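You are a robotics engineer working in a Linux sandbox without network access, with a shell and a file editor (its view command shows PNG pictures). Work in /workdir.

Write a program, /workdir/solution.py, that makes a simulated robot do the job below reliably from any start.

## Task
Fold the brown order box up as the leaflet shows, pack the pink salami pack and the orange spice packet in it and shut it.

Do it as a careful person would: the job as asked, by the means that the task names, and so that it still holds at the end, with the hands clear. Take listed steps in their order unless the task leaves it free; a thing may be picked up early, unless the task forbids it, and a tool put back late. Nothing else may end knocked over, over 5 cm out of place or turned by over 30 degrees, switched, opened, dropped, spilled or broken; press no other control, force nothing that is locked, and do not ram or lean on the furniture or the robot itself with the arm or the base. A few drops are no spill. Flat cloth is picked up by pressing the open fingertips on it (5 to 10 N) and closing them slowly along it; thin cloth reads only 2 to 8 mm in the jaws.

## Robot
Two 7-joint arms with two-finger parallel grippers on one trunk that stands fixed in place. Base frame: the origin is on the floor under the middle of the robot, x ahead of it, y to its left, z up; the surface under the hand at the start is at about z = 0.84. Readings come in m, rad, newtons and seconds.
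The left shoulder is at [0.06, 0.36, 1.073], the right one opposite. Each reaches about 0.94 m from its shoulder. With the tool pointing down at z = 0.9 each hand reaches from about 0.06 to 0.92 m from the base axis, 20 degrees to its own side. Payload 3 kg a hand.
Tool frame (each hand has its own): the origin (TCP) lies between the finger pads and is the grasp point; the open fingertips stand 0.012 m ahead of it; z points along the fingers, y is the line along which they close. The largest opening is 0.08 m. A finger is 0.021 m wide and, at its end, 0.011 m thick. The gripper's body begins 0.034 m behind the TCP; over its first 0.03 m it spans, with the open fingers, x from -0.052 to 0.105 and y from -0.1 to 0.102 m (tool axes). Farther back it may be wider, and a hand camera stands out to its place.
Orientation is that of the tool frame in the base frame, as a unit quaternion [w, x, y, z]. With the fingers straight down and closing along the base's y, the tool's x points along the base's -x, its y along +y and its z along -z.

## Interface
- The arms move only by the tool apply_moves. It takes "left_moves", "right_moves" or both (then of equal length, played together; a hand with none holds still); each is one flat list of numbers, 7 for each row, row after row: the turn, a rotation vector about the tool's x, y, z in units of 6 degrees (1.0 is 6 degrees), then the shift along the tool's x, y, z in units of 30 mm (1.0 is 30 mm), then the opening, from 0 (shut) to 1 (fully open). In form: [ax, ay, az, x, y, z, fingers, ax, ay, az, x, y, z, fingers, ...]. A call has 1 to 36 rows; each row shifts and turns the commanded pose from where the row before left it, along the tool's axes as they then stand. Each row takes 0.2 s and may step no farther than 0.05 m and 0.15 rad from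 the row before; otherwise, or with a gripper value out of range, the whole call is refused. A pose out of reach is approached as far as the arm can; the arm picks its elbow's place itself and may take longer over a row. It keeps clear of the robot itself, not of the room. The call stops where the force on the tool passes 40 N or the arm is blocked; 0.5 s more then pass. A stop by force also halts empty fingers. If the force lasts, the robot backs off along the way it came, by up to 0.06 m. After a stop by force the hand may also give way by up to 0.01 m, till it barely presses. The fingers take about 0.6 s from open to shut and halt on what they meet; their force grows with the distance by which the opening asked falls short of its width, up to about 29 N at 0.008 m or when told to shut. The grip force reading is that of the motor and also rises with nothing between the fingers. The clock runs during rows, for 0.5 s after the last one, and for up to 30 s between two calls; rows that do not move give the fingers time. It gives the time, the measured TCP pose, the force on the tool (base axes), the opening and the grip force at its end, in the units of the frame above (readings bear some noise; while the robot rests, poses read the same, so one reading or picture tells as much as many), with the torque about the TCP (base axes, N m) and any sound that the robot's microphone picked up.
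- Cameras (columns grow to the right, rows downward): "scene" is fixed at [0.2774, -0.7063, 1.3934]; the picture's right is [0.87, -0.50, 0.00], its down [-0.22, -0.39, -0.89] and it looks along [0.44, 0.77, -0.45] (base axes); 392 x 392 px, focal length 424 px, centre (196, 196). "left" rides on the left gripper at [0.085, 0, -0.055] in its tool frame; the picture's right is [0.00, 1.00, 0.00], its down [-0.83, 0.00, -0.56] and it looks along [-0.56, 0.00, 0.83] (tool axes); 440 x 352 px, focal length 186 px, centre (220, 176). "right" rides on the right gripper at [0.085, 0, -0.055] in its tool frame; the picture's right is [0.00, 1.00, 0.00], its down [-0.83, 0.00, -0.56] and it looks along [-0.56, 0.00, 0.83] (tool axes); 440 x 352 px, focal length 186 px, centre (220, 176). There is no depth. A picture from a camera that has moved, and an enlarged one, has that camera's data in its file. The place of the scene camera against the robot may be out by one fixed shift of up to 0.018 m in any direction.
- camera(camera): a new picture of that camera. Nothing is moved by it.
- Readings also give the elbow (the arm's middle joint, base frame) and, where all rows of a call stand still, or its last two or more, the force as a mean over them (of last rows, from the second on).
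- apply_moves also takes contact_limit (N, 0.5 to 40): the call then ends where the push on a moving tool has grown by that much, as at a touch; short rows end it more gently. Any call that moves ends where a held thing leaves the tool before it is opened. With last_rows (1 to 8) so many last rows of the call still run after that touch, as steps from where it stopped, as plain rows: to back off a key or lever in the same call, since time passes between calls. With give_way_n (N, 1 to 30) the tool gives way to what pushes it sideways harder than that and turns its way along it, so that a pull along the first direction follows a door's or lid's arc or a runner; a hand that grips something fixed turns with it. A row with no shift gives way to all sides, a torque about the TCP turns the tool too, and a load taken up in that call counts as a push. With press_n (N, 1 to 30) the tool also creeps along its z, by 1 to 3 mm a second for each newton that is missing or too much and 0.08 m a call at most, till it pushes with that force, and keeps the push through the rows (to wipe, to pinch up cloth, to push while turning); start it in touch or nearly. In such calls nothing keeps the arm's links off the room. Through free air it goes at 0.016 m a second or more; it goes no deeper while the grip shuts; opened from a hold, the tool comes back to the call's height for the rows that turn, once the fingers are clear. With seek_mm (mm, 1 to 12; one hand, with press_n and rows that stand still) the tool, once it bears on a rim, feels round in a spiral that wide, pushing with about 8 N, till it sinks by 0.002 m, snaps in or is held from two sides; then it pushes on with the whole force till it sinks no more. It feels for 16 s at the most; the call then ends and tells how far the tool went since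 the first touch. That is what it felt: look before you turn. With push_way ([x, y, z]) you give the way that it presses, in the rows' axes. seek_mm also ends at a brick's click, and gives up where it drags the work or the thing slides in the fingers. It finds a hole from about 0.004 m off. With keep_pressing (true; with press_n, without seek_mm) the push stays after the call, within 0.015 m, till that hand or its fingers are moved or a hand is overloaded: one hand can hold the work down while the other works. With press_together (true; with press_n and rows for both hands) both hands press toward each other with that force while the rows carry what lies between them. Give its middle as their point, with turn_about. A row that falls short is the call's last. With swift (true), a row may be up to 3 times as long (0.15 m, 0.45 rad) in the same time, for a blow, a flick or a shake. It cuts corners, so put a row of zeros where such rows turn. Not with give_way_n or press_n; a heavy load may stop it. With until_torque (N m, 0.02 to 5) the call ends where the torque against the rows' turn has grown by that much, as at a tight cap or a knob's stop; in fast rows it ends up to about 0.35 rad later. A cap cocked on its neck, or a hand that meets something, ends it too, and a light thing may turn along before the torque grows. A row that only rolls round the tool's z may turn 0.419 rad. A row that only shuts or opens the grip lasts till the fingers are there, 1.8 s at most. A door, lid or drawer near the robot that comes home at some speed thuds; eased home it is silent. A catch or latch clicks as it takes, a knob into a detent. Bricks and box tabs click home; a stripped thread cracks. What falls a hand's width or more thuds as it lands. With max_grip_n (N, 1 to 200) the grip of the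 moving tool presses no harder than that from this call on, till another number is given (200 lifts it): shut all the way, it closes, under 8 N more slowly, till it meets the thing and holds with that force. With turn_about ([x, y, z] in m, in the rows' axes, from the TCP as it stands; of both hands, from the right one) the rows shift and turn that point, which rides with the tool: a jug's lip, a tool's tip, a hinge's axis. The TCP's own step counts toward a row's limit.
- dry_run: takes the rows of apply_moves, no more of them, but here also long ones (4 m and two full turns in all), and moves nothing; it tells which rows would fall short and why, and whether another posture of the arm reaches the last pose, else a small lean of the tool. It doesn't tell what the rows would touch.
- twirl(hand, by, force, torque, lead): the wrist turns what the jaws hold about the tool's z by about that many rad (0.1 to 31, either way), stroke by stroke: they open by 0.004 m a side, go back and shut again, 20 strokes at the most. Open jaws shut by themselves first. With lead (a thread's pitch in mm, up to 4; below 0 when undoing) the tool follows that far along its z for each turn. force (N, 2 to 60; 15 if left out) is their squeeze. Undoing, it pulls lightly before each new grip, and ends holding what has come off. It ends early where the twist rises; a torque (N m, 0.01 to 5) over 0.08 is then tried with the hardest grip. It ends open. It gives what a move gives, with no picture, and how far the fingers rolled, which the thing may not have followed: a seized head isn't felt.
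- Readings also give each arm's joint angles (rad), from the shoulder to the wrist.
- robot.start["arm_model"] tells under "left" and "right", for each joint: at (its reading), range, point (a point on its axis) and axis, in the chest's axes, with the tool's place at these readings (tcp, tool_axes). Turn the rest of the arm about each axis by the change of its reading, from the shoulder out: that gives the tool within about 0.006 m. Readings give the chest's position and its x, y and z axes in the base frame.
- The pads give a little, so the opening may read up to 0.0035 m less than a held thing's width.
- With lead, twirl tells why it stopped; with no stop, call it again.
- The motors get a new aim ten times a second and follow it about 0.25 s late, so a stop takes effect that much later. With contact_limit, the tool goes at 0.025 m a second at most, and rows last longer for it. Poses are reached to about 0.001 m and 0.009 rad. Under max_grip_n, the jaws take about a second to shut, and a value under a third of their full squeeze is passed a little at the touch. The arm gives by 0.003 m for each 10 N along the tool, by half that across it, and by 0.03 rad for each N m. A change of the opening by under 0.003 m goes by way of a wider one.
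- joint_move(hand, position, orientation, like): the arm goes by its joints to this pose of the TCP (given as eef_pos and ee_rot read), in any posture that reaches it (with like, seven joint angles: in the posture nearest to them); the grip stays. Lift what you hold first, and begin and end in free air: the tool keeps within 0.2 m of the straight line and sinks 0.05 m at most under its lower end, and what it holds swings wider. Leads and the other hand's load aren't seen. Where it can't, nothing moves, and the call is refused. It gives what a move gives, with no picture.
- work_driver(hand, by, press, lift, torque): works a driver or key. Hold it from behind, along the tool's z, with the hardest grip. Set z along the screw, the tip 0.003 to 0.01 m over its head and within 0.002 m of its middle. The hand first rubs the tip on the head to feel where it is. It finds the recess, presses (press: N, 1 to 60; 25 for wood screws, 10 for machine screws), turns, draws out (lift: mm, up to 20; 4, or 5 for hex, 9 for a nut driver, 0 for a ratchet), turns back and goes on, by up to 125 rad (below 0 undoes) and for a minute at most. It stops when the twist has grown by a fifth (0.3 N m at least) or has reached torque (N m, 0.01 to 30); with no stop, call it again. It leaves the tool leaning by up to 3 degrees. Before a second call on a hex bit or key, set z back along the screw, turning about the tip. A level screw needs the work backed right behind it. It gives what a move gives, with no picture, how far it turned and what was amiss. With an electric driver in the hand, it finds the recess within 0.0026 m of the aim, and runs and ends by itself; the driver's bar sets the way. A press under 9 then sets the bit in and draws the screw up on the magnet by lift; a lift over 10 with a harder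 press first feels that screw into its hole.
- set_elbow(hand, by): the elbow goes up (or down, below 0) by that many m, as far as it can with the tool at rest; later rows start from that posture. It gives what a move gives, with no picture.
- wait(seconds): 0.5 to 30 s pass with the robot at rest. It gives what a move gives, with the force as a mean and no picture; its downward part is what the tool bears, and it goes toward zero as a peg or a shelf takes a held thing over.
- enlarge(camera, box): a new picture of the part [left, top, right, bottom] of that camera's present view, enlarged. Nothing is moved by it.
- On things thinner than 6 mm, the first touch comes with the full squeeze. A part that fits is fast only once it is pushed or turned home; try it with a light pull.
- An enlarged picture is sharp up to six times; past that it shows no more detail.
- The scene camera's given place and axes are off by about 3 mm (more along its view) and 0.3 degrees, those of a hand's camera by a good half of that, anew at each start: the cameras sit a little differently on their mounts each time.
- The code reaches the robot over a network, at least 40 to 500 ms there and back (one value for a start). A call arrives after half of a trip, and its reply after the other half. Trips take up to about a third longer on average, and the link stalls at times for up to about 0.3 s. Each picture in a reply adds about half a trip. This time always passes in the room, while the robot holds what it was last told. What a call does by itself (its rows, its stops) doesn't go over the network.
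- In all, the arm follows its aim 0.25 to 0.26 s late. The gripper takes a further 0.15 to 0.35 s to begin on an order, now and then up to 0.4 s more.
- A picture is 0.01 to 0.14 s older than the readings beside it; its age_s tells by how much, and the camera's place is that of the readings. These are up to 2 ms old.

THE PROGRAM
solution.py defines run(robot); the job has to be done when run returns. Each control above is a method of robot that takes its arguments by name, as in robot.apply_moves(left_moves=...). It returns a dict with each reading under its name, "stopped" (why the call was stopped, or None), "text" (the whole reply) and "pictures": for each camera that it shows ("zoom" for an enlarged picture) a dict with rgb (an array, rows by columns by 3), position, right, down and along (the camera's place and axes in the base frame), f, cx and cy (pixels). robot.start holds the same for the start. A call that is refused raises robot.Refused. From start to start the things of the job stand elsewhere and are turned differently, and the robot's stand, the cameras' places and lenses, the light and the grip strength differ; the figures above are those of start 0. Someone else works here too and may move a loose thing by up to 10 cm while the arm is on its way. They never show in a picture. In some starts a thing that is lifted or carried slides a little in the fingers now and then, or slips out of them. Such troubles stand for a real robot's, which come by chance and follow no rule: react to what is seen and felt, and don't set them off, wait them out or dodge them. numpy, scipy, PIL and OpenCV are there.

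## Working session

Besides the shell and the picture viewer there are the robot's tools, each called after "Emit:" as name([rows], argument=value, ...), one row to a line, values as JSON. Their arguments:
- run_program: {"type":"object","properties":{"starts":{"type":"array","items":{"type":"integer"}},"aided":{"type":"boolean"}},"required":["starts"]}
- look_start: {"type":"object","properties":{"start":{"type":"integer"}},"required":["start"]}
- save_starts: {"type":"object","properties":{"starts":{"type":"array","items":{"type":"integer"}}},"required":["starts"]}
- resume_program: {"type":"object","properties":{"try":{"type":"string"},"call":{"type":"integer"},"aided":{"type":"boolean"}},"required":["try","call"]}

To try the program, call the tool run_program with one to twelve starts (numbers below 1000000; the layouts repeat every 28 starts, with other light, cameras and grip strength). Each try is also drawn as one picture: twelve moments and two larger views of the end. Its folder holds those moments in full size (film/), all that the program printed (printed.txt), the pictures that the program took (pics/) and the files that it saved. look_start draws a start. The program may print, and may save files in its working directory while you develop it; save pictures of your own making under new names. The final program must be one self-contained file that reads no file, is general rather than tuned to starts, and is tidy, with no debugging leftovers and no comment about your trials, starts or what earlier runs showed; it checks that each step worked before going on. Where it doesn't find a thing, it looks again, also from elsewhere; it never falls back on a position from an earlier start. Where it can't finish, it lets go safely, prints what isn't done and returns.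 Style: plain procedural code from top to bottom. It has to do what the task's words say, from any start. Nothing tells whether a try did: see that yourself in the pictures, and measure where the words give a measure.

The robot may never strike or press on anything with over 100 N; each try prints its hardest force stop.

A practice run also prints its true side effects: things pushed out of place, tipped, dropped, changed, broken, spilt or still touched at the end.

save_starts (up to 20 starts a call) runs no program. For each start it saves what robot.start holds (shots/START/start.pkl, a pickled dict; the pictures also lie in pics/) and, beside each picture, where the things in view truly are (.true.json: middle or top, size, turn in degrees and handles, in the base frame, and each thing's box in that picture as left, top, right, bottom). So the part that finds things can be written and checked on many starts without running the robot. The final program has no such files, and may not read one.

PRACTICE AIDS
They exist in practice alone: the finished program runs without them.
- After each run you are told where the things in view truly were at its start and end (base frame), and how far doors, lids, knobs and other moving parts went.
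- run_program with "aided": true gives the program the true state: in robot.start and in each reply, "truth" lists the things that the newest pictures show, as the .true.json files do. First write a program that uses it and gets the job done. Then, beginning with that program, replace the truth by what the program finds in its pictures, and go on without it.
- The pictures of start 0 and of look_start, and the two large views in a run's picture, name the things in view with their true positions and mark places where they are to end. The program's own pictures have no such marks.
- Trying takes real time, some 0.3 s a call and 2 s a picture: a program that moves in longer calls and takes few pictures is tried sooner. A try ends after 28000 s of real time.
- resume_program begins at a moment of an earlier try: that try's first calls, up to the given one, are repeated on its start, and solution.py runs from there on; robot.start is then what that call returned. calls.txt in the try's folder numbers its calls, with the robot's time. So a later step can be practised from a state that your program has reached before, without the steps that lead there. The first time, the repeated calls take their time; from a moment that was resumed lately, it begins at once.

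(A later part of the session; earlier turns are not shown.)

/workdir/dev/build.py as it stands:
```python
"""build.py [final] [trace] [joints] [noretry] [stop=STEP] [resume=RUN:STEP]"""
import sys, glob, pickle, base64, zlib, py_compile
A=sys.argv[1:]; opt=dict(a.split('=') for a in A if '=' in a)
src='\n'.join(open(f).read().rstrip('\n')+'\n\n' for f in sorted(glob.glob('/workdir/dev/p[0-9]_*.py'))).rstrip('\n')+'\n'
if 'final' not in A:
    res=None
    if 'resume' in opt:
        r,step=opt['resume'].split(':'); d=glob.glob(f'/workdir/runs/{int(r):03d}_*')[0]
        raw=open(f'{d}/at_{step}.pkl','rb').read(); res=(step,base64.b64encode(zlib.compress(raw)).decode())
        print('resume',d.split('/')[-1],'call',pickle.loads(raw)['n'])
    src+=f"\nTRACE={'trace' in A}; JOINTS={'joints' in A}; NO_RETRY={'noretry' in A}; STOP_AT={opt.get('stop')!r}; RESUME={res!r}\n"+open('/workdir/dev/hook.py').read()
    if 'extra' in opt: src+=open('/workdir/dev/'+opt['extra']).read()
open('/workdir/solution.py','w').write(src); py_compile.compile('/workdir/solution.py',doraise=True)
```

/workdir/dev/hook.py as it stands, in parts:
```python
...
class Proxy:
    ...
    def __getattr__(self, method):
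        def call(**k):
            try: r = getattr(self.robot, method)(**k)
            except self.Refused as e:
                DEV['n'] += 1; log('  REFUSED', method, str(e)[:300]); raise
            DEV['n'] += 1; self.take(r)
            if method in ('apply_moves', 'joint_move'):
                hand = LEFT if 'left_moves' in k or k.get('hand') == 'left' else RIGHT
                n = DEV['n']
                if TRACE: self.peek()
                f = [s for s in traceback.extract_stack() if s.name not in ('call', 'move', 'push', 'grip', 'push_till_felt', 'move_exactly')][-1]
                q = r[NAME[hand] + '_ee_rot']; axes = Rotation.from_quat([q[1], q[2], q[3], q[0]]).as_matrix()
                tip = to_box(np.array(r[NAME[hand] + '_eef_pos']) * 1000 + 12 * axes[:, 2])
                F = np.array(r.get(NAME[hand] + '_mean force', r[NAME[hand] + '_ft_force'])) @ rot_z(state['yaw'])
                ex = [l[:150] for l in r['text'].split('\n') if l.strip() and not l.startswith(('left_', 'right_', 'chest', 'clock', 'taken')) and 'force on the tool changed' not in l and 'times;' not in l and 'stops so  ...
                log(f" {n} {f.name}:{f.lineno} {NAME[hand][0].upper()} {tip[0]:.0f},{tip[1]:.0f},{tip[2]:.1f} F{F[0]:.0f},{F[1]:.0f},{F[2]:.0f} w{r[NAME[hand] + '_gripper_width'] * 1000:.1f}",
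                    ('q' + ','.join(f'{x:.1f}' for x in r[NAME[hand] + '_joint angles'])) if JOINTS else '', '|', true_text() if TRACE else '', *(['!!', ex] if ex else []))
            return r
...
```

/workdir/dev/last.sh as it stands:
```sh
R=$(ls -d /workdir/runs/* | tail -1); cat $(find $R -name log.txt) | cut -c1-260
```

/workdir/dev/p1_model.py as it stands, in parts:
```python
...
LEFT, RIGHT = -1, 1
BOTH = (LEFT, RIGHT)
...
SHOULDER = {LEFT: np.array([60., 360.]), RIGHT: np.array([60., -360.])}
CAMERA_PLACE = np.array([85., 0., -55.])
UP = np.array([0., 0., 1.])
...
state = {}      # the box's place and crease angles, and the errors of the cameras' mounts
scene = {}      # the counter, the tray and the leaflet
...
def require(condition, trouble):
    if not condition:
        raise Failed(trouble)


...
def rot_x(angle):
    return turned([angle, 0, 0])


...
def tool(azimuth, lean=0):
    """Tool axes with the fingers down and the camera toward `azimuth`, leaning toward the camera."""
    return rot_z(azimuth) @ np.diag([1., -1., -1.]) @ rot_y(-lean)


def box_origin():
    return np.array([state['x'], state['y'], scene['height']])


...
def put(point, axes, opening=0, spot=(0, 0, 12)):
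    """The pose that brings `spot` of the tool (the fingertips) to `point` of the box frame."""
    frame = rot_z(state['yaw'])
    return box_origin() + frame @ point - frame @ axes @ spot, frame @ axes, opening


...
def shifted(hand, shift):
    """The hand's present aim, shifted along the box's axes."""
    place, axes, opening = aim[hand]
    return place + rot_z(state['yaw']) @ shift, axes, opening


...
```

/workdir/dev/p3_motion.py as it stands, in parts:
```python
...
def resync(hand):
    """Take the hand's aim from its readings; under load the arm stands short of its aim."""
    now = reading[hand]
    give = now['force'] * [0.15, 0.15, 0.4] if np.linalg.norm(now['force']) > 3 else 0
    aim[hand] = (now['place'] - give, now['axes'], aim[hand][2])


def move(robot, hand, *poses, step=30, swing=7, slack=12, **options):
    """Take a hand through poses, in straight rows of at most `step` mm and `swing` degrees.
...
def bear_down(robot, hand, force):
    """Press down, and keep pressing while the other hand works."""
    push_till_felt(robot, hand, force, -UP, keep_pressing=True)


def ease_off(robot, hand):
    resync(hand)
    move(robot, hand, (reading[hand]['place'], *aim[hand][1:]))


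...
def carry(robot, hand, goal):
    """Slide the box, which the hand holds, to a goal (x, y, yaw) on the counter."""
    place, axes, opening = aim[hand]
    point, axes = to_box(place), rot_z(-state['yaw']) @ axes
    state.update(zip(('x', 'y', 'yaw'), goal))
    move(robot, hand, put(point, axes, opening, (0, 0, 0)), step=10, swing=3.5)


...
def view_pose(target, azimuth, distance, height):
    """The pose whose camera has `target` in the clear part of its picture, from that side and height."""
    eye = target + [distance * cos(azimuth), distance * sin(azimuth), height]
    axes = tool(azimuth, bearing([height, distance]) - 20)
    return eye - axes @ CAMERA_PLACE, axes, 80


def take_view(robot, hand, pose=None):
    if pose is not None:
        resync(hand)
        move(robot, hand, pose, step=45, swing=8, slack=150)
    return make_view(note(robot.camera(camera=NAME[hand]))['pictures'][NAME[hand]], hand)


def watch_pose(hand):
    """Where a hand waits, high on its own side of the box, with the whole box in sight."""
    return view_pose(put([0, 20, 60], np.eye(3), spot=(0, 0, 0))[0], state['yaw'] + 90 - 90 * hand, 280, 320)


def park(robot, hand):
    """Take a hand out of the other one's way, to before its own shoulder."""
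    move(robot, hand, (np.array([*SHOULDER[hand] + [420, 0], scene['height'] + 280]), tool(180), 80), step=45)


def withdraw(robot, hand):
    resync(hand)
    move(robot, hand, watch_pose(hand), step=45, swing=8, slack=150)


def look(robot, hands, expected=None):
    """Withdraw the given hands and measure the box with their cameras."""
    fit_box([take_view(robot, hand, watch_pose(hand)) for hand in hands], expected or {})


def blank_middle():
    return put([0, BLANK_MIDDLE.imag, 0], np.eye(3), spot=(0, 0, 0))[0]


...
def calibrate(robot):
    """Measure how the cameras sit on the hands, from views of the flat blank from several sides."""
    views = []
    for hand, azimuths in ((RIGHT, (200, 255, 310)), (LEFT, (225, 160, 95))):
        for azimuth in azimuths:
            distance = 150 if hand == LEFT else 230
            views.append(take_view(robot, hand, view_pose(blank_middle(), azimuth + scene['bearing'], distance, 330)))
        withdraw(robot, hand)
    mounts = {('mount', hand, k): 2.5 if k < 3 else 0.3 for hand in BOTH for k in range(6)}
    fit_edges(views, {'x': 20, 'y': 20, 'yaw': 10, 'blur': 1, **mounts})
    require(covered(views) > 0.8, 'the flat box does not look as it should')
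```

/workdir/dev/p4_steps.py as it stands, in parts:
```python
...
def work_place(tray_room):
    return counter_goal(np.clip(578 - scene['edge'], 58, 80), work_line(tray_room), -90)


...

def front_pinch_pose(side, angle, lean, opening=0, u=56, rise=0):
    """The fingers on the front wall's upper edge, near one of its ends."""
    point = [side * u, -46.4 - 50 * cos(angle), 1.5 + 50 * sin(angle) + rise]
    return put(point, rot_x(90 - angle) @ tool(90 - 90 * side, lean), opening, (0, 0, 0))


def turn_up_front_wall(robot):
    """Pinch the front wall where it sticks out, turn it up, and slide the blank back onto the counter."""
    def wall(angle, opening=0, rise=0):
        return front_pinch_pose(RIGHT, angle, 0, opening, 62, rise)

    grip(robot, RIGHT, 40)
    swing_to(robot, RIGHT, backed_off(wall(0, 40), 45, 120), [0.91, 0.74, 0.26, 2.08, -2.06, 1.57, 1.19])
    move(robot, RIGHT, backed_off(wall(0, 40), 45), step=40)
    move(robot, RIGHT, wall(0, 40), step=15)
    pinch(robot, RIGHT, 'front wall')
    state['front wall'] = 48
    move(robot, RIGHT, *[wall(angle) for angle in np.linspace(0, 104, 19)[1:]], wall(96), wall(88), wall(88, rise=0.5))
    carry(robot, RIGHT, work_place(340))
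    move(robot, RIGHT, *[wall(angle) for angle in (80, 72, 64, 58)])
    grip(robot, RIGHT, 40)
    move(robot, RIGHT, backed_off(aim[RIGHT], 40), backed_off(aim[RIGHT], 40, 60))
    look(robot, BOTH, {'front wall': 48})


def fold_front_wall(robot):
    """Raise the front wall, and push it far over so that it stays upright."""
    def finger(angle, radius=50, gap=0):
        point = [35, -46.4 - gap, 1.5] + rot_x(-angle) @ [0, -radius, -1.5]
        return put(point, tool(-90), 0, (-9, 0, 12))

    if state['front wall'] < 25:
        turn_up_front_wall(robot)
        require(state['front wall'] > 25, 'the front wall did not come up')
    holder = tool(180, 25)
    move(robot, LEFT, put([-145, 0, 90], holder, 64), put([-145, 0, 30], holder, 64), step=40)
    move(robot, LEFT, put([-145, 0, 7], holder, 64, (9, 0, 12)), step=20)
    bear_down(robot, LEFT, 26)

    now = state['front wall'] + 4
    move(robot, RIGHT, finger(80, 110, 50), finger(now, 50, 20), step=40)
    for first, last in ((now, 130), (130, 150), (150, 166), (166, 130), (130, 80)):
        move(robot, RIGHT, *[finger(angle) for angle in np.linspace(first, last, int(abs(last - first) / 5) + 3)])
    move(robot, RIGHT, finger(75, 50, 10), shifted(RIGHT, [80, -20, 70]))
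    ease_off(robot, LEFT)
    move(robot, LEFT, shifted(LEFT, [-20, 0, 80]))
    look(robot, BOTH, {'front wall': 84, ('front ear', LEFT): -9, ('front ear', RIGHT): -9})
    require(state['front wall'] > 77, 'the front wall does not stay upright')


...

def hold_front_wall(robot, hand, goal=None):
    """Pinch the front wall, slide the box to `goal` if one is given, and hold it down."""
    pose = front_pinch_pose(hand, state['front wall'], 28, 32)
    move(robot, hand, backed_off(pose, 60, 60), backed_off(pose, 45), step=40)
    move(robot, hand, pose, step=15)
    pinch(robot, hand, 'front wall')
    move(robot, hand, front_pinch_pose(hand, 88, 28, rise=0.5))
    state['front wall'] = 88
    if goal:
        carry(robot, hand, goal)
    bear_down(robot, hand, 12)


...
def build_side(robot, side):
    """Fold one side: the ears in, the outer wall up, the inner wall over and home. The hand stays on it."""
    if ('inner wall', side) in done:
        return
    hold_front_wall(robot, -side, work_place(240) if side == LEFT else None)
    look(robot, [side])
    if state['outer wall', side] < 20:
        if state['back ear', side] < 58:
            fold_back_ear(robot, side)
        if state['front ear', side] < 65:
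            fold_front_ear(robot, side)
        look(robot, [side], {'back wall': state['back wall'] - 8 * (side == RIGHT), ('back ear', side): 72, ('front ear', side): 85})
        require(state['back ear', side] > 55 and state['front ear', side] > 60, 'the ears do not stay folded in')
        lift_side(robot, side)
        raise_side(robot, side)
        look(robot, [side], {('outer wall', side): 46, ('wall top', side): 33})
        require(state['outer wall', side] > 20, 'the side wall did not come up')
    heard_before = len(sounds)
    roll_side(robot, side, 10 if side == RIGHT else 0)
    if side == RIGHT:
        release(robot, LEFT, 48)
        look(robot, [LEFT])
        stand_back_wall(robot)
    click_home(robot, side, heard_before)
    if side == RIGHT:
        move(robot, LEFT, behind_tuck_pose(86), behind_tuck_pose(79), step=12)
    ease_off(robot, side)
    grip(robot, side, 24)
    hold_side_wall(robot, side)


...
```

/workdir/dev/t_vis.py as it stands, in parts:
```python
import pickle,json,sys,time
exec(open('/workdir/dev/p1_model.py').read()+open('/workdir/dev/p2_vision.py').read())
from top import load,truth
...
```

```bash
cd /workdir; sh dev/last.sh | grep -v "push_blank\|feel_counter"
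```

```text
== survey call 0 t=0 real 0s
 4 take_view:495 L -3,-13,316.0 F1,0,-0 w79.9  |  | box -0,0,0
 FIT1 l 607,182,-86.4  cov0.96 mis0.18 0.4s || err -0.2,0.7,-0.4 
 36 take_view:495 R 319,21,275.2 F-0,-1,0 w80.1  |  | box 1,1,0
 39 park:506 R 532,-160,267.1 F0,0,-1 w80.1  |  | box 1,1,0
  scene {'height': 839.9, 'bearing': -0.2, 'salami pack': [615.7, -201.2], 'spice packet': [654.5, -131.4], 'edge': 503.3, 'tray': [635.6, -164.5], 'leaflet': [792.8, 83.6]} mount [0.0, 0.0, 0.0, 0.0, 0.0, 0.0, 0.0, 0.0, 0.0, 0.0, 0.0, 0.0] blur 0.00
== lay_blank_ready call 40 t=40.0 real 72s
 41 take_view:495 L -4,-13,316.7 F-0,-1,0 w79.8  |  | box 1,1,0
 FIT2 l 608,182,-86.2  cov0.95 mis0.19 0.3s || err 0.2,1.0,-0.2 
 51 take_view:495 L -9,-11,314.0 F0,0,-1 w79.9  |  | box -1,2,-0
 FIT3 l 616,181,-82.5  cov0.96 mis0.18 0.2s || err -0.1,1.1,-0.5 
 63 take_view:495 L 13,-14,316.1 F0,0,0 w80.1  |  | box -2,1,3
 FIT4 l 619,240,-99.2  cov0.96 mis0.17 0.2s || err -0.0,1.1,-0.2 
 75 take_view:495 L -16,-11,316.3 F-0,1,-0 w79.7  |  | box -6,-6,-4
 FIT5 l 519,187,-80.1  cov0.96 mis0.18 0.2s || err -0.3,0.7,-0.1 
 89 take_view:495 L -39,1,316.0 F-0,-0,-0 w79.8  |  | box -5,12,-5
 FIT6 l 577,195,-55.9  cov0.96 mis0.17 0.3s || err -0.1,1.1,0.1 
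 99 take_view:495 L -37,0,313.9 F-1,1,1 w79.9  |  | box 1,-1,-1
 FIT7 l 569,178,-53.0  cov0.96 mis0.17 0.2s || err -0.1,-0.2,-0.0 
== calibrate call 102 t=97.4 real 194s
 103 take_view:495 R 55,-148,282.5 F0,0,-0 w80.1  |  | box -0,0,0 !! ['right hand out of reach, approached as far as the arm can: row 10 (row 10: the arm would meet the other arm; short by 0.031 m and 0.017 rad)']
 106 take_view:495 R 77,-58,286.2 F-0,-30,0 w80.1  |  | box -0,0,0
 109 take_view:495 R 126,28,281.7 F-1,1,-1 w80.1  |  | box -0,0,0 !! ['right hand out of reach, approached as far as the arm can: row 6 (row 6: the arm is stretched; short by 0.012 m and 0.087 rad)']
 112 withdraw:511 R 129,26,284.7 F0,1,-1 w80.1  |  | box -0,0,0 !! ['right hand out of reach, approached as far as the arm can: row 1 (row 1: the arm is stretched; short by 0.037 m and 0.105 rad)']
 114 take_view:495 L 2,-8,277.4 F-25,-8,6 w79.9  |  | box -0,0,0 !! ['left hand out of reach, approached as far as the arm can: row 6 (row 6: the arm would meet the other arm; short by 0.005 m and 0.052 rad)']
 117 take_view:495 L -51,14,271.9 F-1,-1,-0 w79.9  |  | box -0,0,0
 120 take_view:495 L -51,82,269.7 F0,1,-1 w79.9  |  | box -0,0,0
 123 withdraw:511 L -177,20,347.1 F0,0,-0 w79.9  |  | box -0,0,0
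  scene {'height': 839.9, 'bearing': -0.2, 'salami pack': [615.7, -201.2], 'spice packet': [654.5, -131.4], 'edge': 503.3, 'tray': [635.6, -164.5], 'leaflet': [792.8, 83.6]} mount [0.96, 1.07, 2.98, 0.12, -0.1, -0.24, 0.83, 1.65, 1.3, 0.05, 0.31, 0.07] blur -0
== raise_back_wall call 124 t=116.2 real 231s
 125 fold_back_wall:778 R 60,-21,121.7 F1,0,0 w0.0  |  | box -1,-1,-0
 127 hold_base:734 R -31,7,11.7 F-0,1,-0 w0.0  |  | box -1,-1,-0
 129 bear_down:462 R -31,7,7.1 F3,-7,19 w0.0  |  | box -1,-1,-0
 131 take_view:495 L -177,20,348.9 F0,0,-1 w79.9  |  | box -1,-1,-0
 FIT8 l 571,179,-52.8  cov0.76 mis0.37 0.2s || err 1.2,0.2,0.2 
 135 lift_lid_end:757 L -105,200,6.0 F0,-0,1 w0.0  |  | box -0,-1,-0
 137 lift_lid_end:758 L -106,200,0.9 F-0,0,0 w0.0  |  | box -0,-1,-0
 139 lift_edge:740 L -102,191,2.0 F-1,5,0 w0.0  |  | box -0,-1,-0
 141 lift_edge:743 L -103,187,35.0 F-1,7,0 w0.0  | BW=9 L=8 LW=6 | box -0,-1,-0
 143 lift_edge:743 L -103,155,92.5 F-2,5,1 w0.0  | BW=33 L=13 LW=10 | box -1,-1,-0
 145 lift_lid_end:761 L -112,216,78.0 F1,0,1 w0.0  | BW=11 | box -0,-1,-0
 147 take_view:495 L -175,21,345.4 F0,-0,0 w79.7  | BW=11 | box -1,-1,-0
 FIT9 l 570,180,-52.9 BW=12 cov0.76 mis0.36 0.2s || err 0.3,1.1,0.1 
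 151 fold_back_wall:785 R -30,7,26.4 F0,-0,-1 w0.0  | BW=11 | box 0,-1,-0 tilt 9
 153 hold_base:734 R 61,7,7.3 F0,1,8 w0.0  | BW=11 | box 0,-1,-0
 155 bear_down:462 R 61,7,7.1 F2,-5,22 w0.0  | BW=11 | box 0,-1,-0
 157 fold_back_wall:789 L -43,224,49.4 F-1,-0,-0 w79.7  | BW=11 | box 1,-0,-0
 159 fold_back_wall:790 L -43,218,18.9 F-1,-1,0 w79.7  | BW=11 | box 1,-0,-0
 161 fold_back_wall:791 L -44,52,193.4 F0,2,0 w24.0  | BW=74 L=16 TF=4 | box 0,-1,1
 163 fold_back_wall:792 L -44,38,185.3 F-1,1,-0 w24.5  | BW=79 L=14 TF=3 | box 0,-1,1
 165 fold_back_wall:793 L -44,19,179.4 F-0,0,0 w24.6  | BW=86 L=13 TF=3 | box 0,-1,1
 167 pinch:471 L -44,18,179.5 F-0,0,2 w2.0  | BW=89 L=14 TF=3 | box 0,-1,1
 169 fold_back_wall:796 R 261,-73,122.6 F0,0,0 w0.0  | BW=88 L=15 TF=3 | box 1,-1,1
 171 fold_back_wall:800 L -44,-43,157.8 F1,-0,2 w2.0  | BW=108 L=16 TF=8 | box 0,-0,-0 tilt 1
 173 fold_back_wall:800 L -44,-88,122.5 F-0,-0,1 w2.3  | FW=1 BW=127 L=14 TF=3 | box -0,1,-0 tilt 1
 175 fold_back_wall:800 L -43,-114,87.8 F-0,0,3 w2.3  | FW=4 BW=138 L=20 TF=-7 LBE=-3 LOW=-1 | box -1,1,1 tilt 3
 177 fold_back_wall:800 L -43,-51,155.6 F-0,0,1 w2.3  | FW=1 BW=116 L=9 TF=-2 LBE=-1 | box 0,-0,1
 179 fold_back_wall:800 L -43,69,182.4 F0,0,3 w2.3  | BW=78 L=7 TF=-1 LBE=-1 | box -1,-0,-0
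 181 carry:480 L -44,70,182.5 F-1,-1,2 w2.3  | BW=80 L=7 TF=-2 LBE=-1 RBE=-1 | box -1,5,0
 183 drag_to_edge:808 L -44,70,181.4 F0,0,0 w56.5  | BW=72 L=7 LBE=-1 RBE=-1 | box -1,5,0
 185 drag_to_edge:809 L -45,75,231.8 F1,-1,0 w56.5  | BW=70 L=7 LBE=-1 RBE=-1 | box -1,5,0
 187 take_view:495 L -176,20,348.7 F1,1,0 w80.0  | BW=70 L=7 RBE=-1 | box -1,5,0
 190 take_view:495 R 177,20,347.8 F1,-1,-0 w79.8  | L=7 LBE=-1 RBE=-1 | box -1,5,0
 FIT10 lr 562,185,-90.0 BW=70 L=6 cov0.95 mis0.14 0.7s || err 0.6,-0.5,0.0 
== fold_front_wall call 193 t=187.4 real 409s
 194 turn_up_front_wall:844 R 178,15,347.7 F-0,0,-0 w39.8  | L=7 LBE=-1 RBE=-1 | box -0,-1,-0
 196 swing_to:438 R 62,-129,121.4 F1,0,-1 w39.8  | FW=1 BW=70 L=7 RBE=-1 | box -0,-1,-0
 198 turn_up_front_wall:846 R 62,-130,1.8 F-0,-0,0 w39.8  | FW=1 BW=70 L=7 RBE=-1 | box -0,-1,-0
 200 turn_up_front_wall:847 R 62,-85,2.3 F-1,1,0 w39.8  | FW=1 BW=70 L=7 LBE=-1 RBE=-1 | box -0,-1,-0
 202 pinch:471 R 63,-85,2.1 F0,0,0 w2.4  | BW=69 L=7 LBE=-1 RBE=-1 | box -0,-0,-0
 204 turn_up_front_wall:850 R 62,-47,39.8 F-0,0,0 w2.4  | FW=87 BW=65 L=6 LBE=-1 RBE=-1 | box -1,1,-0
 206 carry:480 R 62,-48,39.5 F-1,0,1 w2.4  | FW=88 BW=65 L=6 LBE=-1 RBE=-1 | box -1,0,0
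 208 turn_up_front_wall:852 R 62,-67,33.4 F1,0,0 w2.2  | FW=58 BW=64 L=6 LBE=-1 RBE=-1 | box -1,0,0
 210 turn_up_front_wall:853 R 62,-67,33.4 F0,-0,0 w40.5  | FW=49 BW=64 L=6 LBE=-1 RBE=-1 | box -1,0,0
 212 turn_up_front_wall:854 R 62,-88,126.1 F1,1,0 w40.5  | FW=49 BW=64 L=6 RBE=-1 | box -1,0,0
 214 take_view:495 L -177,20,348.7 F-1,-0,0 w80.0  | FW=49 BW=64 L=6 RBE=-1 | box -1,0,0
 217 take_view:495 R 177,21,348.9 F1,-0,1 w80.0  | L=6 LBE=-1 RBE=-1 | box -2,0,0
 FIT11 lr 580,180,-90.0 FW=50 BW=64 L=5 cov0.96 mis0.13 0.6s || err 0.7,-0.5,0.0 
 221 fold_front_wall:868 L -145,-1,30.9 F-1,-0,0 w64.1  | FW=49 BW=64 L=6 LBE=-1 RBE=-1 | box -0,-1,-0
 223 fold_front_wall:869 L -137,-0,11.4 F0,-1,0 w64.1  | FW=49 BW=64 L=6 LBE=-1 RBE=-1 | box -0,-1,-0
 225 bear_down:462 L -137,-0,6.8 F1,-7,21 w64.1  | FW=49 BW=64 L=6 LBE=-1 LWT=1 RBE=-1 | box -0,-1,-0
 227 fold_front_wall:873 R 35,-105,41.7 F0,1,1 w0.0  | FW=49 BW=64 LBE=-1 LWT=1 RBE=-1 | box -1,-1,-0
 229 fold_front_wall:875 R 36,-23,42.5 F0,-0,2 w0.0  | FW=129 BW=64 L=6 LBE=-1 LWT=2 RBE=-1 | box -1,2,1
 231 fold_front_wall:875 R 34,-14,34.2 F1,-8,10 w0.0  | FW=142 BW=64 L=6 LFE=-8 LBE=-1 LWT=2 RFE=-8 RBE=-1 | box -1,3,1
 233 fold_front_wall:875 R 33,-9,29.3 F5,-12,22 w0.0  | FW=148 BW=64 L=6 LFE=-22 LBE=-1 LWT=2 RFE=-22 RBE=-1 | box -1,4,1
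 235 fold_front_wall:875 R 36,-24,42.2 F-0,-1,1 w0.0  | FW=126 BW=64 LFE=-10 LBE=-1 LWT=2 RFE=-10 RBE=-1 | box -1,4,1
 237 fold_front_wall:875 R 36,-65,51.3 F-1,-1,-1 w0.0  | FW=82 BW=64 LFE=-10 LBE=-1 LWT=2 RFE=-10 RBE=-1 | box -1,4,1
 239 fold_front_wall:876 R 116,-84,121.9 F0,0,-0 w0.0  | FW=82 BW=64 LFE=-10 LBE=-1 LWT=2 RFE=-10 | box -1,4,1
 241 ease_off:467 L -137,-1,7.4 F0,1,3 w63.6  | FW=82 BW=63 LFE=-10 LBE=-1 LWT=1 RFE=-10 | box -1,2,1
 243 fold_front_wall:878 L -157,-0,85.4 F1,0,-0 w63.9  | FW=82 LFE=-10 LBE=-1 LWT=1 RFE=-10 RBE=-1 | box -1,2,1
 245 take_view:495 L -176,20,348.0 F1,-0,-1 w79.9  | FW=82 BW=63 L=6 LFE=-10 RFE=-10 RBE=-1 | box -2,3,1
 248 take_view:495 R 177,20,347.9 F-0,1,1 w79.5  | L=6 LFE=-10 LBE=-1 LWT=1 RFE=-10 RBE=-1 | box -2,2,1
 FIT12 lr 583,181,-88.7 FW=83 BW=64 L=5 TF=-1 LFE=-12 RFE=1 cov0.96 mis0.14 0.6s || err 0.8,-1.1,0.3 RFE+11
== build_right_side call 251 t=248.4 real 556s
 252 hold_front_wall:888 L -70,-57,80.5 F0,-0,1 w31.6  | FW=82 BW=63 L=6 LFE=-10 LBE=-1 LWT=1 RFE=-10 | box -1,-1,-0
 254 hold_front_wall:889 L -50,-52,40.4 F1,-0,0 w31.6  | FW=82 BW=63 L=6 LFE=-10 LBE=-1 LWT=1 RFE=-10 RBE=-1 | box -1,-1,-0
 256 pinch:471 L -50,-52,40.5 F-0,-0,0 w2.6  | FW=83 BW=63 L=6 LFE=-10 LBE=-1 LWT=1 RFE=-10 RBE=-1 | box -1,-1,-0
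 258 hold_front_wall:891 L -50,-49,41.0 F-2,-0,0 w2.6  | FW=88 BW=63 L=6 LFE=-10 LBE=-1 LWT=1 RFE=-10 RBE=-1 | box -1,-1,-0
 260 bear_down:462 L -49,-48,40.9 F0,-3,12 w2.6  | FW=88 BW=63 L=6 LFE=-10 LBE=-1 LWT=1 RFE=-10 RBE=-1 | box -0,-0,-0
 262 take_view:495 R 177,20,348.7 F1,0,0 w79.5  | FW=88 BW=63 L=6 LFE=-10 LBE=-1 LWT=1 RFE=-10 RBE=-1 | box -0,0,-0
 FIT13 r 583,181,-88.6 FW=89 BW=63 L=5 LFE=-12 RFE=-6 cov0.92 mis0.17 0.3s || err 0.3,-0.4,0.4 RFE+4
 266 fold_back_ear:918 R 183,101,68.7 F1,0,0 w79.5  | FW=88 BW=63 LFE=-10 LBE=-1 LWT=1 RBE=-1 | box -1,-0,-0
 268 fold_back_ear:919 R 169,114,33.6 F1,1,-0 w79.5  | FW=88 BW=63 LFE=-10 LBE=-1 LWT=1 RBE=-1 | box -1,-0,-0
 270 fold_back_ear:920 R 164,38,47.2 F1,1,-1 w79.4  | FW=88 BW=70 LFE=-10 LBE=-1 LWT=1 RFE=-10 RBE=48 | box -1,0,1
 272 fold_back_ear:922 R 107,49,43.6 F0,-0,0 w63.5  | FW=88 BW=47 LFE=-10 LBE=-1 LWT=1 RFE=-10 RBE=132 | box -2,1,1
 274 fold_back_ear:923 R 138,49,44.6 F1,-1,1 w63.3  | FW=88 BW=43 LFE=-10 LBE=-1 LWT=1 RFE=-10 RBE=80 | box -2,0,1
 276 fold_back_ear:924 R 150,33,101.1 F-1,-0,-1 w63.9  | FW=88 BW=50 LFE=-10 LBE=-1 LWT=1 RFE=-10 RBE=67 | box -1,0,-0
 278 fold_front_ear:932 R 139,-71,36.9 F0,-0,0 w47.6  | FW=88 BW=51 LFE=-10 LBE=-1 LWT=1 RFE=-10 RBE=67 | box -1,0,-0
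 280 fold_front_ear:933 R 100,-27,36.5 F-1,1,-0 w47.6  | FW=88 BW=52 LFE=-10 LBE=-1 LWT=1 RFE=162 RBE=67 | box -2,0,-0
 282 fold_front_ear:934 R 130,-29,36.6 F-0,-1,-1 w47.6  | FW=88 BW=52 LFE=-10 LBE=-1 LWT=1 RFE=89 RBE=67 | box -2,0,-0
 284 fold_front_ear:935 R 168,-23,69.8 F0,0,-1 w47.6  | FW=87 BW=52 LFE=-10 LBE=-1 LWT=1 RFE=87 RBE=67 | box -2,1,-0
 286 take_view:495 R 177,20,348.9 F0,0,-1 w79.6  | FW=87 BW=52 L=5 LFE=-10 LBE=-1 LWT=1 RFE=87 RBE=67 | box -2,1,-0
 FIT14 r 584,183,-88.8 FW=88 BW=52 L=4 LFE=-12 RFE=86 RBE=72 cov0.92 mis0.16 0.9s || err 0.7,0.2,0.2 RBE+5
 290 lift_side:946 R 236,-24,60.3 F-0,-0,0 w0.1  | FW=87 BW=52 LFE=-10 LBE=-1 LWT=1 RFE=87 | box 1,-1,-0
 292 lift_side:947 R 235,-24,7.3 F0,1,1 w0.1  | FW=87 BW=52 LFE=-10 LBE=-1 LWT=1 RFE=87 | box 1,-1,-0
 294 lift_side:948 R 236,-24,2.6 F0,1,0 w0.1  | FW=87 BW=52 LFE=-10 LBE=-1 LWT=1 RFE=87 | box 1,-1,-0
 296 lift_side:948 R 235,-24,0.5 F1,1,-0 w0.1  | FW=87 BW=52 LFE=-10 LBE=-1 LWT=1 RFE=87 | box 1,-1,-0
 298 lift_side:948 R 235,-24,1.7 F-1,1,-1 w0.1  | FW=87 BW=52 LFE=-10 LBE=-1 LWT=1 RFE=87 | box 1,-1,-0
 300 lift_edge:740 R 225,-23,1.3 F3,0,1 w0.1  | FW=87 BW=52 LFE=-10 LBE=-1 LWT=1 RFE=87 | box 1,-1,-0
 302 lift_edge:740 R 225,-23,1.3 F6,0,2 w0.1  | FW=87 BW=52 LFE=-10 LBE=-1 LWT=1 RFE=87 | box 0,-1,-0
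 304 lift_edge:743 R 223,-24,19.6 F5,0,0 w0.1  | FW=87 BW=52 LFE=-10 LBE=-1 LWT=1 RFE=87 ROW=3 RWT=6 RIW=6 | box -0,-1,-0
 306 lift_edge:743 R 215,-23,39.7 F5,0,2 w0.1  | FW=87 BW=52 LFE=-10 LBE=-1 LWT=1 RFE=87 RBE=67 ROW=4 RWT=15 RIW=14 | box -0,-1,-0
 308 lift_edge:743 R 201,-24,53.9 F3,1,2 w0.1  | FW=88 BW=52 LFE=-10 LBE=-1 LWT=1 RFE=87 RBE=67 ROW=2 RWT=34 RIW=17 | box -0,-1,-0
 310 lift_side:950 R 216,-23,33.3 F7,-1,3 w0.1  | FW=88 BW=52 LFE=-10 LBE=-1 LWT=1 RFE=87 RBE=67 RWT=21 RIW=10 | box -0,-1,-0
 312 lift_side:951 R 228,-24,32.2 F-0,-1,-0 w0.1  | FW=88 BW=52 LFE=-10 LBE=-1 LWT=1 RFE=87 RWT=13 RIW=3 | box -0,-1,-0
 314 raise_side:959 R 175,-23,20.4 F-0,1,0 w80.0  | FW=88 BW=52 LFE=-10 LBE=-1 LWT=1 RFE=87 RBE=67 RWT=13 RIW=3 | box -0,-1,-0
 316 raise_side:961 R 64,-23,119.6 F-1,0,1 w40.2  | FW=88 BW=52 LFE=-10 LBE=-1 LWT=1 RFE=88 RBE=80 ROW=76 RWT=27 RIW=11 | box -0,-1,-0
 318 raise_side:963 R 55,-23,116.7 F0,-0,1 w40.2  | FW=88 BW=52 LFE=-10 LBE=-1 LWT=1 RFE=88 RBE=84 ROW=82 RWT=27 RIW=11 | box -0,-1,-0 !! ['right hand out of reach, approached as far as the arm can: row 2 (row 2: the arm would meet the other arm; short by 0.00
PRINT build_right_side: the right hand cannot reach its place
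== end call 319 t=314.9 real 880s
```

```bash
cd /workdir; grep -h " q " runs/04[5679]_start14/log.txt | head -20; sed -i 's/ex = \[l\[:150\]/ex = [l.replace("hand out of reach, approached as far as the arm can", "OOR")[:170]/' dev/hook.py; python3 dev/build.py trace joints noretry resume=57:build_right_side; cat dev/chk.py | head -50
```

```text
   q right [-0.09, 0.8, 0.64, 1.75, -0.69, 0.32, 0.08] elbow [0]
   q right [0.26, 0.46, 0.39, 1.84, -0.5, 0.71, 0.92] elbow [0.25, -0.27, 1.32]
   q right [0.17, 0.45, 0.49, 1.92, -0.28, 0.84, 0.78] elbow [0]
   q right [0.35, 0.55, 0.52, 1.87, -0.36, 0.83, 1.03] elbow [0]
   q right [0.34, 0.64, 0.44, 1.78, -0.56, 0.71, 1.05] elbow [0]
   q left [-0.16, 0.14, 0.35, 2.49, 1.0, 0.54, -2.26] elbow [0]
   q right [-0.08, 0.78, 0.61, 1.78, -0.65, 0.29, 0.06] elbow [0]
   q right [0.3, 0.44, 0.35, 1.87, -0.47, 0.69, 0.92] elbow [0.25, -0.27, 1.32]
   q right [0.21, 0.43, 0.45, 1.93, -0.26, 0.83, 0.76] elbow [0]
   q right [0.38, 0.61, 0.4, 1.8, -0.54, 0.69, 1.06] elbow [0]
   q right [0.38, 0.6, 0.4, 1.81, -0.53, 0.7, 1.08] elbow [0]
   q left [-0.11, 0.51, 0.29, 1.59, 0.25, 1.02, -1.54] elbow [0]
   q right [-0.05, 0.72, 0.82, 2.0, -0.46, 0.29, -0.65] elbow [0]
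   q left [-0.22, 0.4, 0.22, 2.12, 0.42, 0.41, -1.15] elbow [0]
   q left [0.21, 0.1, -0.15, 2.34, 0.02, 0.56, 0.07] elbow [0.17, 0.35, 1.38]
   q left [0.18, 0.09, -0.14, 2.39, 0.03, 0.66, 0.03] elbow [0]
   q left [0.15, 0.25, 0.04, 2.31, -0.03, 0.58, 0.24] elbow [0]
resume 057_start14 call 251
from arm import *
exec(open('/workdir/dev/lib0.py').read())
import cv2
def poly(pts,step=4):
    pts=np.array(pts,float);lo,hi=pts.min(0),pts.max(0)
    g=np.stack(np.meshgrid(np.arange(lo[0],hi[0],step),np.arange(lo[1],hi[1],step)),-1).reshape(-1,2)
    g=[p for p in g if cv2.pointPolygonTest(pts.astype('f4'),tuple(p),False)>0]
    for a,b in zip(pts,np.roll(pts,-1,0)): g+=list(np.linspace(a,b,int(np.linalg.norm(b-a)/2)+2))
    g=np.array(g);return np.c_[g,np.full(len(g),1.5)]
rect=lambda u0,u1,v0,v1:[(u0,v0),(u1,v0),(u1,v1),(u0,v1)]
EAR=[(85,49.5),(124,49.5),(127.5,53),(127.5,88.5),(102,103.5),(85,104.5)]
WING=[(77,109),(90,112),(100,117),(110,125),(120,136),(128,147),(128,172),(77,190)]
PAN={'base':(None,None,None,poly(rect(-88,88,-46,46))),
 'FW':('base',(0,-46.4),(-1,0),poly(rect(-85,85,-107.5,-46.4))),'BW':('base',(0,46.4),(1,0),poly(rect(-85,85,46.4,107.3))),
 'LID':('BW',(0,107.3),(1,0),poly(rect(-77,77,107.3,197))),'TF':('LID',(0,197),(1,0),poly([(-72,197),(72,197),(72,232),(66,245),(52,251),(-52,251),(-66,245),(-72,232)]))}
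for n,s_ in (('L',-1),('R',1)):
    m=lambda P,t=1:poly([(s_*u,t*v) for u,v in P])
    PAN[n+'FE']=('FW',(s_*84.9,0),(0,-s_),m(EAR,-1));PAN[n+'BE']=('BW',(s_*84.9,0),(0,-s_),m(EAR));PAN[n+'LW']=('LID',(s_*77,0),(0,-s_),m(WING))
    PAN[n+'OW']=('base',(s_*88.3,0),(0,-s_),m(rect(88.3,149.3,-48,48)));PAN[n+'WT']=(n+'OW',(s_*149.3,0),(0,-s_),m(rect(149.3,156.1,-44,44)));PAN[n+'IW']=(n+'WT',(s_*156.1,0),(0,-s_),m(rect(156.1,216,-43,43)))
def card(A):
    T={};out={}
    for n,(par,pv,ax,P) in PAN.items():
        if par is None: R,t=np.eye(3),np.zeros(3)
        else:
            r=Rot.from_rotvec(np.r_[ax,0]*np.radians(A.get(n,0))).as_matrix();p=np.r_[pv,1.5];R0,t0=T[par];R,t=R0@r,t0+R0@(p-r@p)
        T[n]=(R,t);out[n]=P@R.T+t
    return out
def parts(g):
    w=g*40;o={'body':(-22,22,-102,102,46,120),'bulge':(-31,31,-35,35,70,120),'block':(-52,-30,-25,25,52,95),'cam':(72,110,-15,15,60,97),'stalk':(30,80,-5,5,78,110),'wrist':(-44,44,-44,44,120,280)}
    for s_,n in ((1,'+'),(-1,'-')):
        f=lambda a,b:tuple(sorted((s_*(w+a),s_*(w+b))))
        o['pad'+n]=(-9,9,*f(0,14),0,19);o['mid'+n]=(-10,10,*f(8,21),19,31);o['up'+n]=(-10,10,*f(13,26),31,46)
    return o
def local(P,ps):
    q=(P-L(ps[0]))@(B['R'].T@ps[1]);return np.c_[q[:,:2],12-q[:,2]]
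def bdist(q,b):
    b=np.array(b).reshape(3,2);d=np.maximum(b[:,0]-q,q-b[:,1]);return (np.linalg.norm(np.maximum(d,0),axis=1)+np.minimum(d.max(1),0)).min()
def surf(ps):
    o={}
    for n,b in parts(ps[2]).items():
        g=np.stack(np.meshgrid(*[np.linspace(b[2*i],b[2*i+1],int((b[2*i+1]-b[2*i])/9)+2) for i in range(3)]),-1).reshape(-1,3)
        o[n]=np.c_[g[:,:2],12-g[:,2]]@(B['R'].T@ps[1]).T+L(ps[0])
    return o
def near(ps,pts,lim=10,skip=()):
    out=[]
    for n,P in pts.items():
        q=local(P,ps)
        d=sorted((bdist(q,b),k) for k,b in parts(ps[2]).items())
        out+=[(round(x),k,n) for x,k in d[:2] if x<lim and n not in skip]
    return ' '.join(f'{k}/{n}={x}' for x,k,n in sorted(out)[:6])
```

View /workdir/runs/057_start14/film.png

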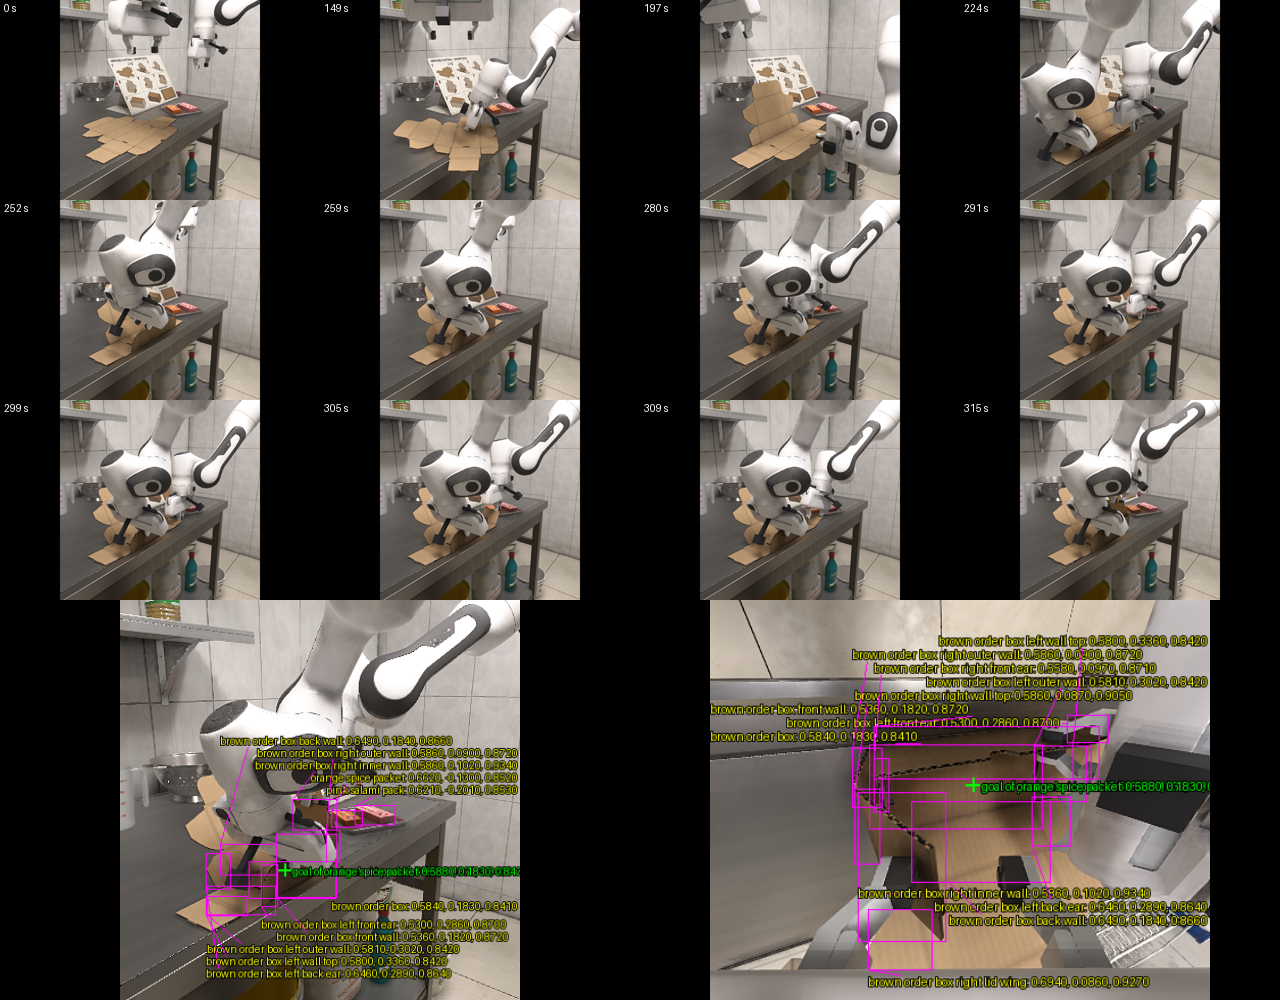

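```bash
cd /workdir; python3 - <<'E'
p='dev/p3_motion.py'; s=open(p).read()
s=s.replace('''def take_view(robot, hand, pose=None):
    if pose is not None:
        resync(hand)
        move(robot, hand, pose, step=45, swing=8, slack=150)
''','''def go_near(robot, hand, pose):
    """Take a free hand to a pose, or as near to it as the arm reaches with ease."""
    place, axes, opening = pose
    across, aside, along = (place - [*SHOULDER[hand], SHOULDER_HEIGHT]) @ axes - [0, 0, 210]
    too_far = max(0, np.hypot(np.hypot(across, aside) - 88, along) - 660)
    inward = axes @ [across, aside, along] / np.linalg.norm([across, aside, along]) * [1, 1, 0]
    resync(hand)
    move(robot, hand, (place - too_far * inward, axes, opening), step=45, swing=8, slack=60)


def take_view(robot, hand, pose=None):
    if pose is not None:
        go_near(robot, hand, pose)
''')
s=s.replace('''def withdraw(robot, hand):
    resync(hand)
    move(robot, hand, watch_pose(hand), step=45, swing=8, slack=150)


''','')
s=s.replace('''    move(robot, hand, (np.array([*SHOULDER[hand] + [420, 0], scene['height'] + 280]), tool(180), 80), step=45)''','''    go_near(robot, hand, (np.array([*SHOULDER[hand] * [1, 1.2] + [400, 0], scene['height'] + 300]), tool(180), 80))''')
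i=s.index("    for hand, azimuths in ((RIGHT"); j=s.index("    mounts = {")
s=s[:i]+'''    for hand, distance, azimuths in ((RIGHT, 230, (195, 245, 295)), (LEFT, 150, (225, 160, 95))):
        park(robot, -hand)
        for azimuth in azimuths:
            views.append(take_view(robot, hand, view_pose(blank_middle(), azimuth + scene['bearing'], distance, 330)))
    go_near(robot, LEFT, watch_pose(LEFT))
'''+s[j:]
open(p,'w').write(s)
p='dev/p1_model.py'; s=open(p).read()
s=s.replace("CAMERA_PLACE =","SHOULDER_HEIGHT = 1073.\nCAMERA_PLACE =")
open(p,'w').write(s)

p='dev/p4_steps.py'; s=open(p).read()
s=s.replace('''def front_pinch_pose(side, angle, lean, opening=0, u=56, rise=0):''','''def front_pinch_pose(side, u, lean, angle, opening=0, rise=0):''')
s=s.replace("return front_pinch_pose(RIGHT, angle, 0, opening, 62, rise)","return front_pinch_pose(RIGHT, 62, 12, angle, opening, rise)")
s=s.replace('''np.linspace(0, 104, 19)[1:]], wall(96), wall(88), wall(88, rise=0.5))''','''np.linspace(0, 98, 19)[1:]], wall(92), wall(86, rise=0.5))''')
s=s.replace("for angle in (80, 72, 64, 58)])","for angle in (78, 70, 62, 54)])")
s=s.replace("state['front wall'] = 48","state['front wall'] = 44").replace("{'front wall': 48}","{'front wall': 44}")
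i=s.index("def fold_front_wall"); j=s.index("    look(robot, BOTH, {'front wall': 84")
s=s[:i]+'''def fold_front_wall(robot):
    """Raise the front wall, and push it far over so that it stays upright."""
    def finger(angle, radius=50, gap=0):
        point = [-35, -46.4 - gap, 1.5] + rot_x(-angle) @ [0, -radius, -1.5]
        return put(point, tool(-90), 0, (-9, 0, 12))

    if state['front wall'] < 25:
        turn_up_front_wall(robot)
        require(state['front wall'] > 25, 'the front wall did not come up')
    holder = tool(0, 25)
    move(robot, RIGHT, put([145, 0, 90], holder, 64), put([145, 0, 30], holder, 64), step=40)
    move(robot, RIGHT, put([145, 0, 7], holder, 64, (9, 0, 12)), step=20)
    bear_down(robot, RIGHT, 26)

    now = state['front wall'] + 4
    move(robot, LEFT, finger(80, 110, 50), finger(now, 50, 20), step=40)
    for first, last in ((now, 130), (130, 150), (150, 166), (166, 130), (130, 80)):
        move(robot, LEFT, *[finger(angle) for angle in np.linspace(first, last, int(abs(last - first) / 5) + 3)])
    move(robot, LEFT, finger(75, 50, 10), shifted(LEFT, [-80, -20, 70]))
    ease_off(robot, RIGHT)
    move(robot, RIGHT, shifted(RIGHT, [20, 0, 80]))
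'''+s[j:]
s=s.replace('''    pose = front_pinch_pose(hand, state['front wall'], 28, 32)
''','''    u, lean = (62, 34) if hand == LEFT else (56, 28)
    pose = front_pinch_pose(hand, u, lean, state['front wall'], 32)
''')
s=s.replace("front_pinch_pose(hand, 88, 28, rise=0.5)","front_pinch_pose(hand, u, lean, 88, rise=0.5)")
s=s.replace('''        require(state['outer wall', side] > 20, 'the side wall did not come up')
''','''        require(state['outer wall', side] > 20, 'the side wall did not come up')
    if side == RIGHT and np.hypot(*box_origin()[:2] - work_place(240)[:2]) > 15:
        ease_off(robot, LEFT)
        carry(robot, LEFT, work_place(240))
        bear_down(robot, LEFT, 12)
        look(robot, [RIGHT])
''')
s=s.replace("hold_front_wall(robot, -side, work_place(240) if side == LEFT else None)","hold_front_wall(robot, -side)")
s=s.replace('''def hold_front_wall(robot, hand, goal=None):
    """Pinch the front wall, slide the box to `goal` if one is given, and hold it down."""''','''def hold_front_wall(robot, hand):
    """Pinch the front wall, and hold the box down by it."""''')
s=s.replace('''    if goal:
        carry(robot, hand, goal)
''','')
open(p,'w').write(s)
E
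python3 dev/build.py trace joints noretry resume=57:fold_front_wall
```

```text
resume 057_start14 call 193
```

Emit:
resume_program(try="057_start14", call=193, aided=true)

```text
start 14: the program ran to its end; ended at 427 s after 241 calls; force stops 0; side effects: order front is still touched; picture: runs/058_start14/film.png
truly, at the start (base frame, m): brown order box middle [0.607, 0.181, 0.841], turned -86.0 degrees; pink salami pack middle [0.621, -0.201, 0.853], turned -22.0 degrees; brown order box inside top [0.611, 0.181, 0.843], turned -86.0 degrees; orange spice packet middle [0.662, -0.13, 0.852], turned -31.0 degrees; small steel tray middle [0.639, -0.165, 0.846], turned -26.0 degrees; brown order box right inner wall middle [0.619, -0.004, 0.841], turned to -0.0 degrees (shut 90.0, open 0.0); brown order box right wall top middle [0.617, 0.028, 0.841], turned to -0.0 degrees (shut 90.0, open 0.0); brown order box right front ear middle [0.539, 0.071, 0.841], turned to -0.0 degrees (shut 90.0, open 0.0); brown order box left front ear middle [0.525, 0.281, 0.841], turned to -0.0 degrees (shut 90.0, open 0.0); brown order box right outer wall middle [0.615, 0.062, 0.841], turned to -0.0 degrees (shut 90.0, open 0.0); brown order box left outer wall middle [0.599, 0.3, 0.841], turned to -0.0 degrees (shut 90.0, open 0.0); brown order box front wall middle [0.531, 0.176, 0.841], turned to 0.0 degrees (shut 90.0, open 0.0); brown order box left wall top middle [0.597, 0.334, 0.841], turned to -0.0 degrees (shut 90.0, open 0.0); brown order box left inner wall middle [0.595, 0.366, 0.841], turned to -0.0 degrees (shut 90.0, open 0.0); brown order box right back ear middle [0.689, 0.081, 0.841], turned to 0.0 degrees (shut 90.0, open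 0.0); brown order box left back ear middle [0.676, 0.291, 0.841], turned to 0.0 degrees (shut 90.0, open 0.0)
truly, at the end (base frame, m): brown order box middle [0.589, 0.179, 0.842], turned -92.0 degrees; pink salami pack middle [0.621, -0.201, 0.853], turned -22.0 degrees; brown order box inside top [0.593, 0.179, 0.843], turned -92.0 degrees; orange spice packet middle [0.662, -0.13, 0.852], turned -31.0 degrees; brown order box right front ear middle [0.559, 0.095, 0.871], turned to 89.3 degrees (shut 90.0, open 0.0); brown order box front wall middle [0.541, 0.18, 0.872], turned to 87.9 degrees (shut 90.0, open 0.0); brown order box right inner wall middle [0.587, 0.097, 0.873], turned to 91.7 degrees (shut 90.0, open 0.0); brown order box right wall top middle [0.586, 0.094, 0.903], turned to 87.6 degrees (shut 90.0, open 0.0); brown order box right outer wall middle [0.586, 0.09, 0.872], turned to 89.5 degrees (shut 90.0, open 0.0); brown order box right back ear middle [0.631, 0.092, 0.877], turned to 89.1 degrees (shut 90.0, open 0.0); brown order box back wall middle [0.652, 0.177, 0.868], turned to 57.9 degrees (shut 90.0, open 0.0); brown order box left front ear middle [0.564, 0.267, 0.871], turned to 82.7 degrees (shut 90.0, open 0.0); brown order box right lid wing middle [0.701, 0.076, 0.919], turned to -0.8 degrees (shut 90.0, open 0.0); brown order box lid middle [0.704, 0.175, 0.92], turned to -22.1 degrees (shut 90.0, open 0.0); brown order box left outer wall middle [0.592, 0.298, 0.842], turned to 0.1 degrees (shut 90.0, open 0.0); brown order box left back ear middle [0.654, 0.282, 0.866], turned to -1.0 degrees (shut 90.0, open 0.0)
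truly, parts that move: brown order box right inner wall turns from 90 (shut) to 0 (open) degrees: -0 at the start, -0 to 110.1 on the way, 91.7 at the end; brown order box right wall top turns from 90 (shut) to 0 (open) degrees: -0 at the start, -0.1 to 88.2 on the way, 87.6 at the end; brown order box right front ear turns from 90 (shut) to 0 (open) degrees: -0 at the start, -23.9 to 166.1 on the way, 89.3 at the end; brown order box left front ear turns from 90 (shut) to 0 (open) degrees: -0 at the start, -23.8 to 158.5 on the way, 82.7 at the end; brown order box right outer wall turns from 90 (shut) to 0 (open) degrees: -0 at the start, -0.2 to 90.4 on the way, 89.5 at the end; brown order box left outer wall turns from 90 (shut) to 0 (open) degrees: -0 at the start, -1.4 to 0.5 on the way, 0.1 at the end; brown order box front wall turns from 90 (shut) to 0 (open) degrees: 0 at the start, 0 to 148.6 on the way, 87.9 at the end; brown order box left wall top turns from 90 (shut) to 0 (open) degrees: -0 at the start, -0 to -0 on the way, -0 at the end
build_left_side: the ears do not stay folded in
```

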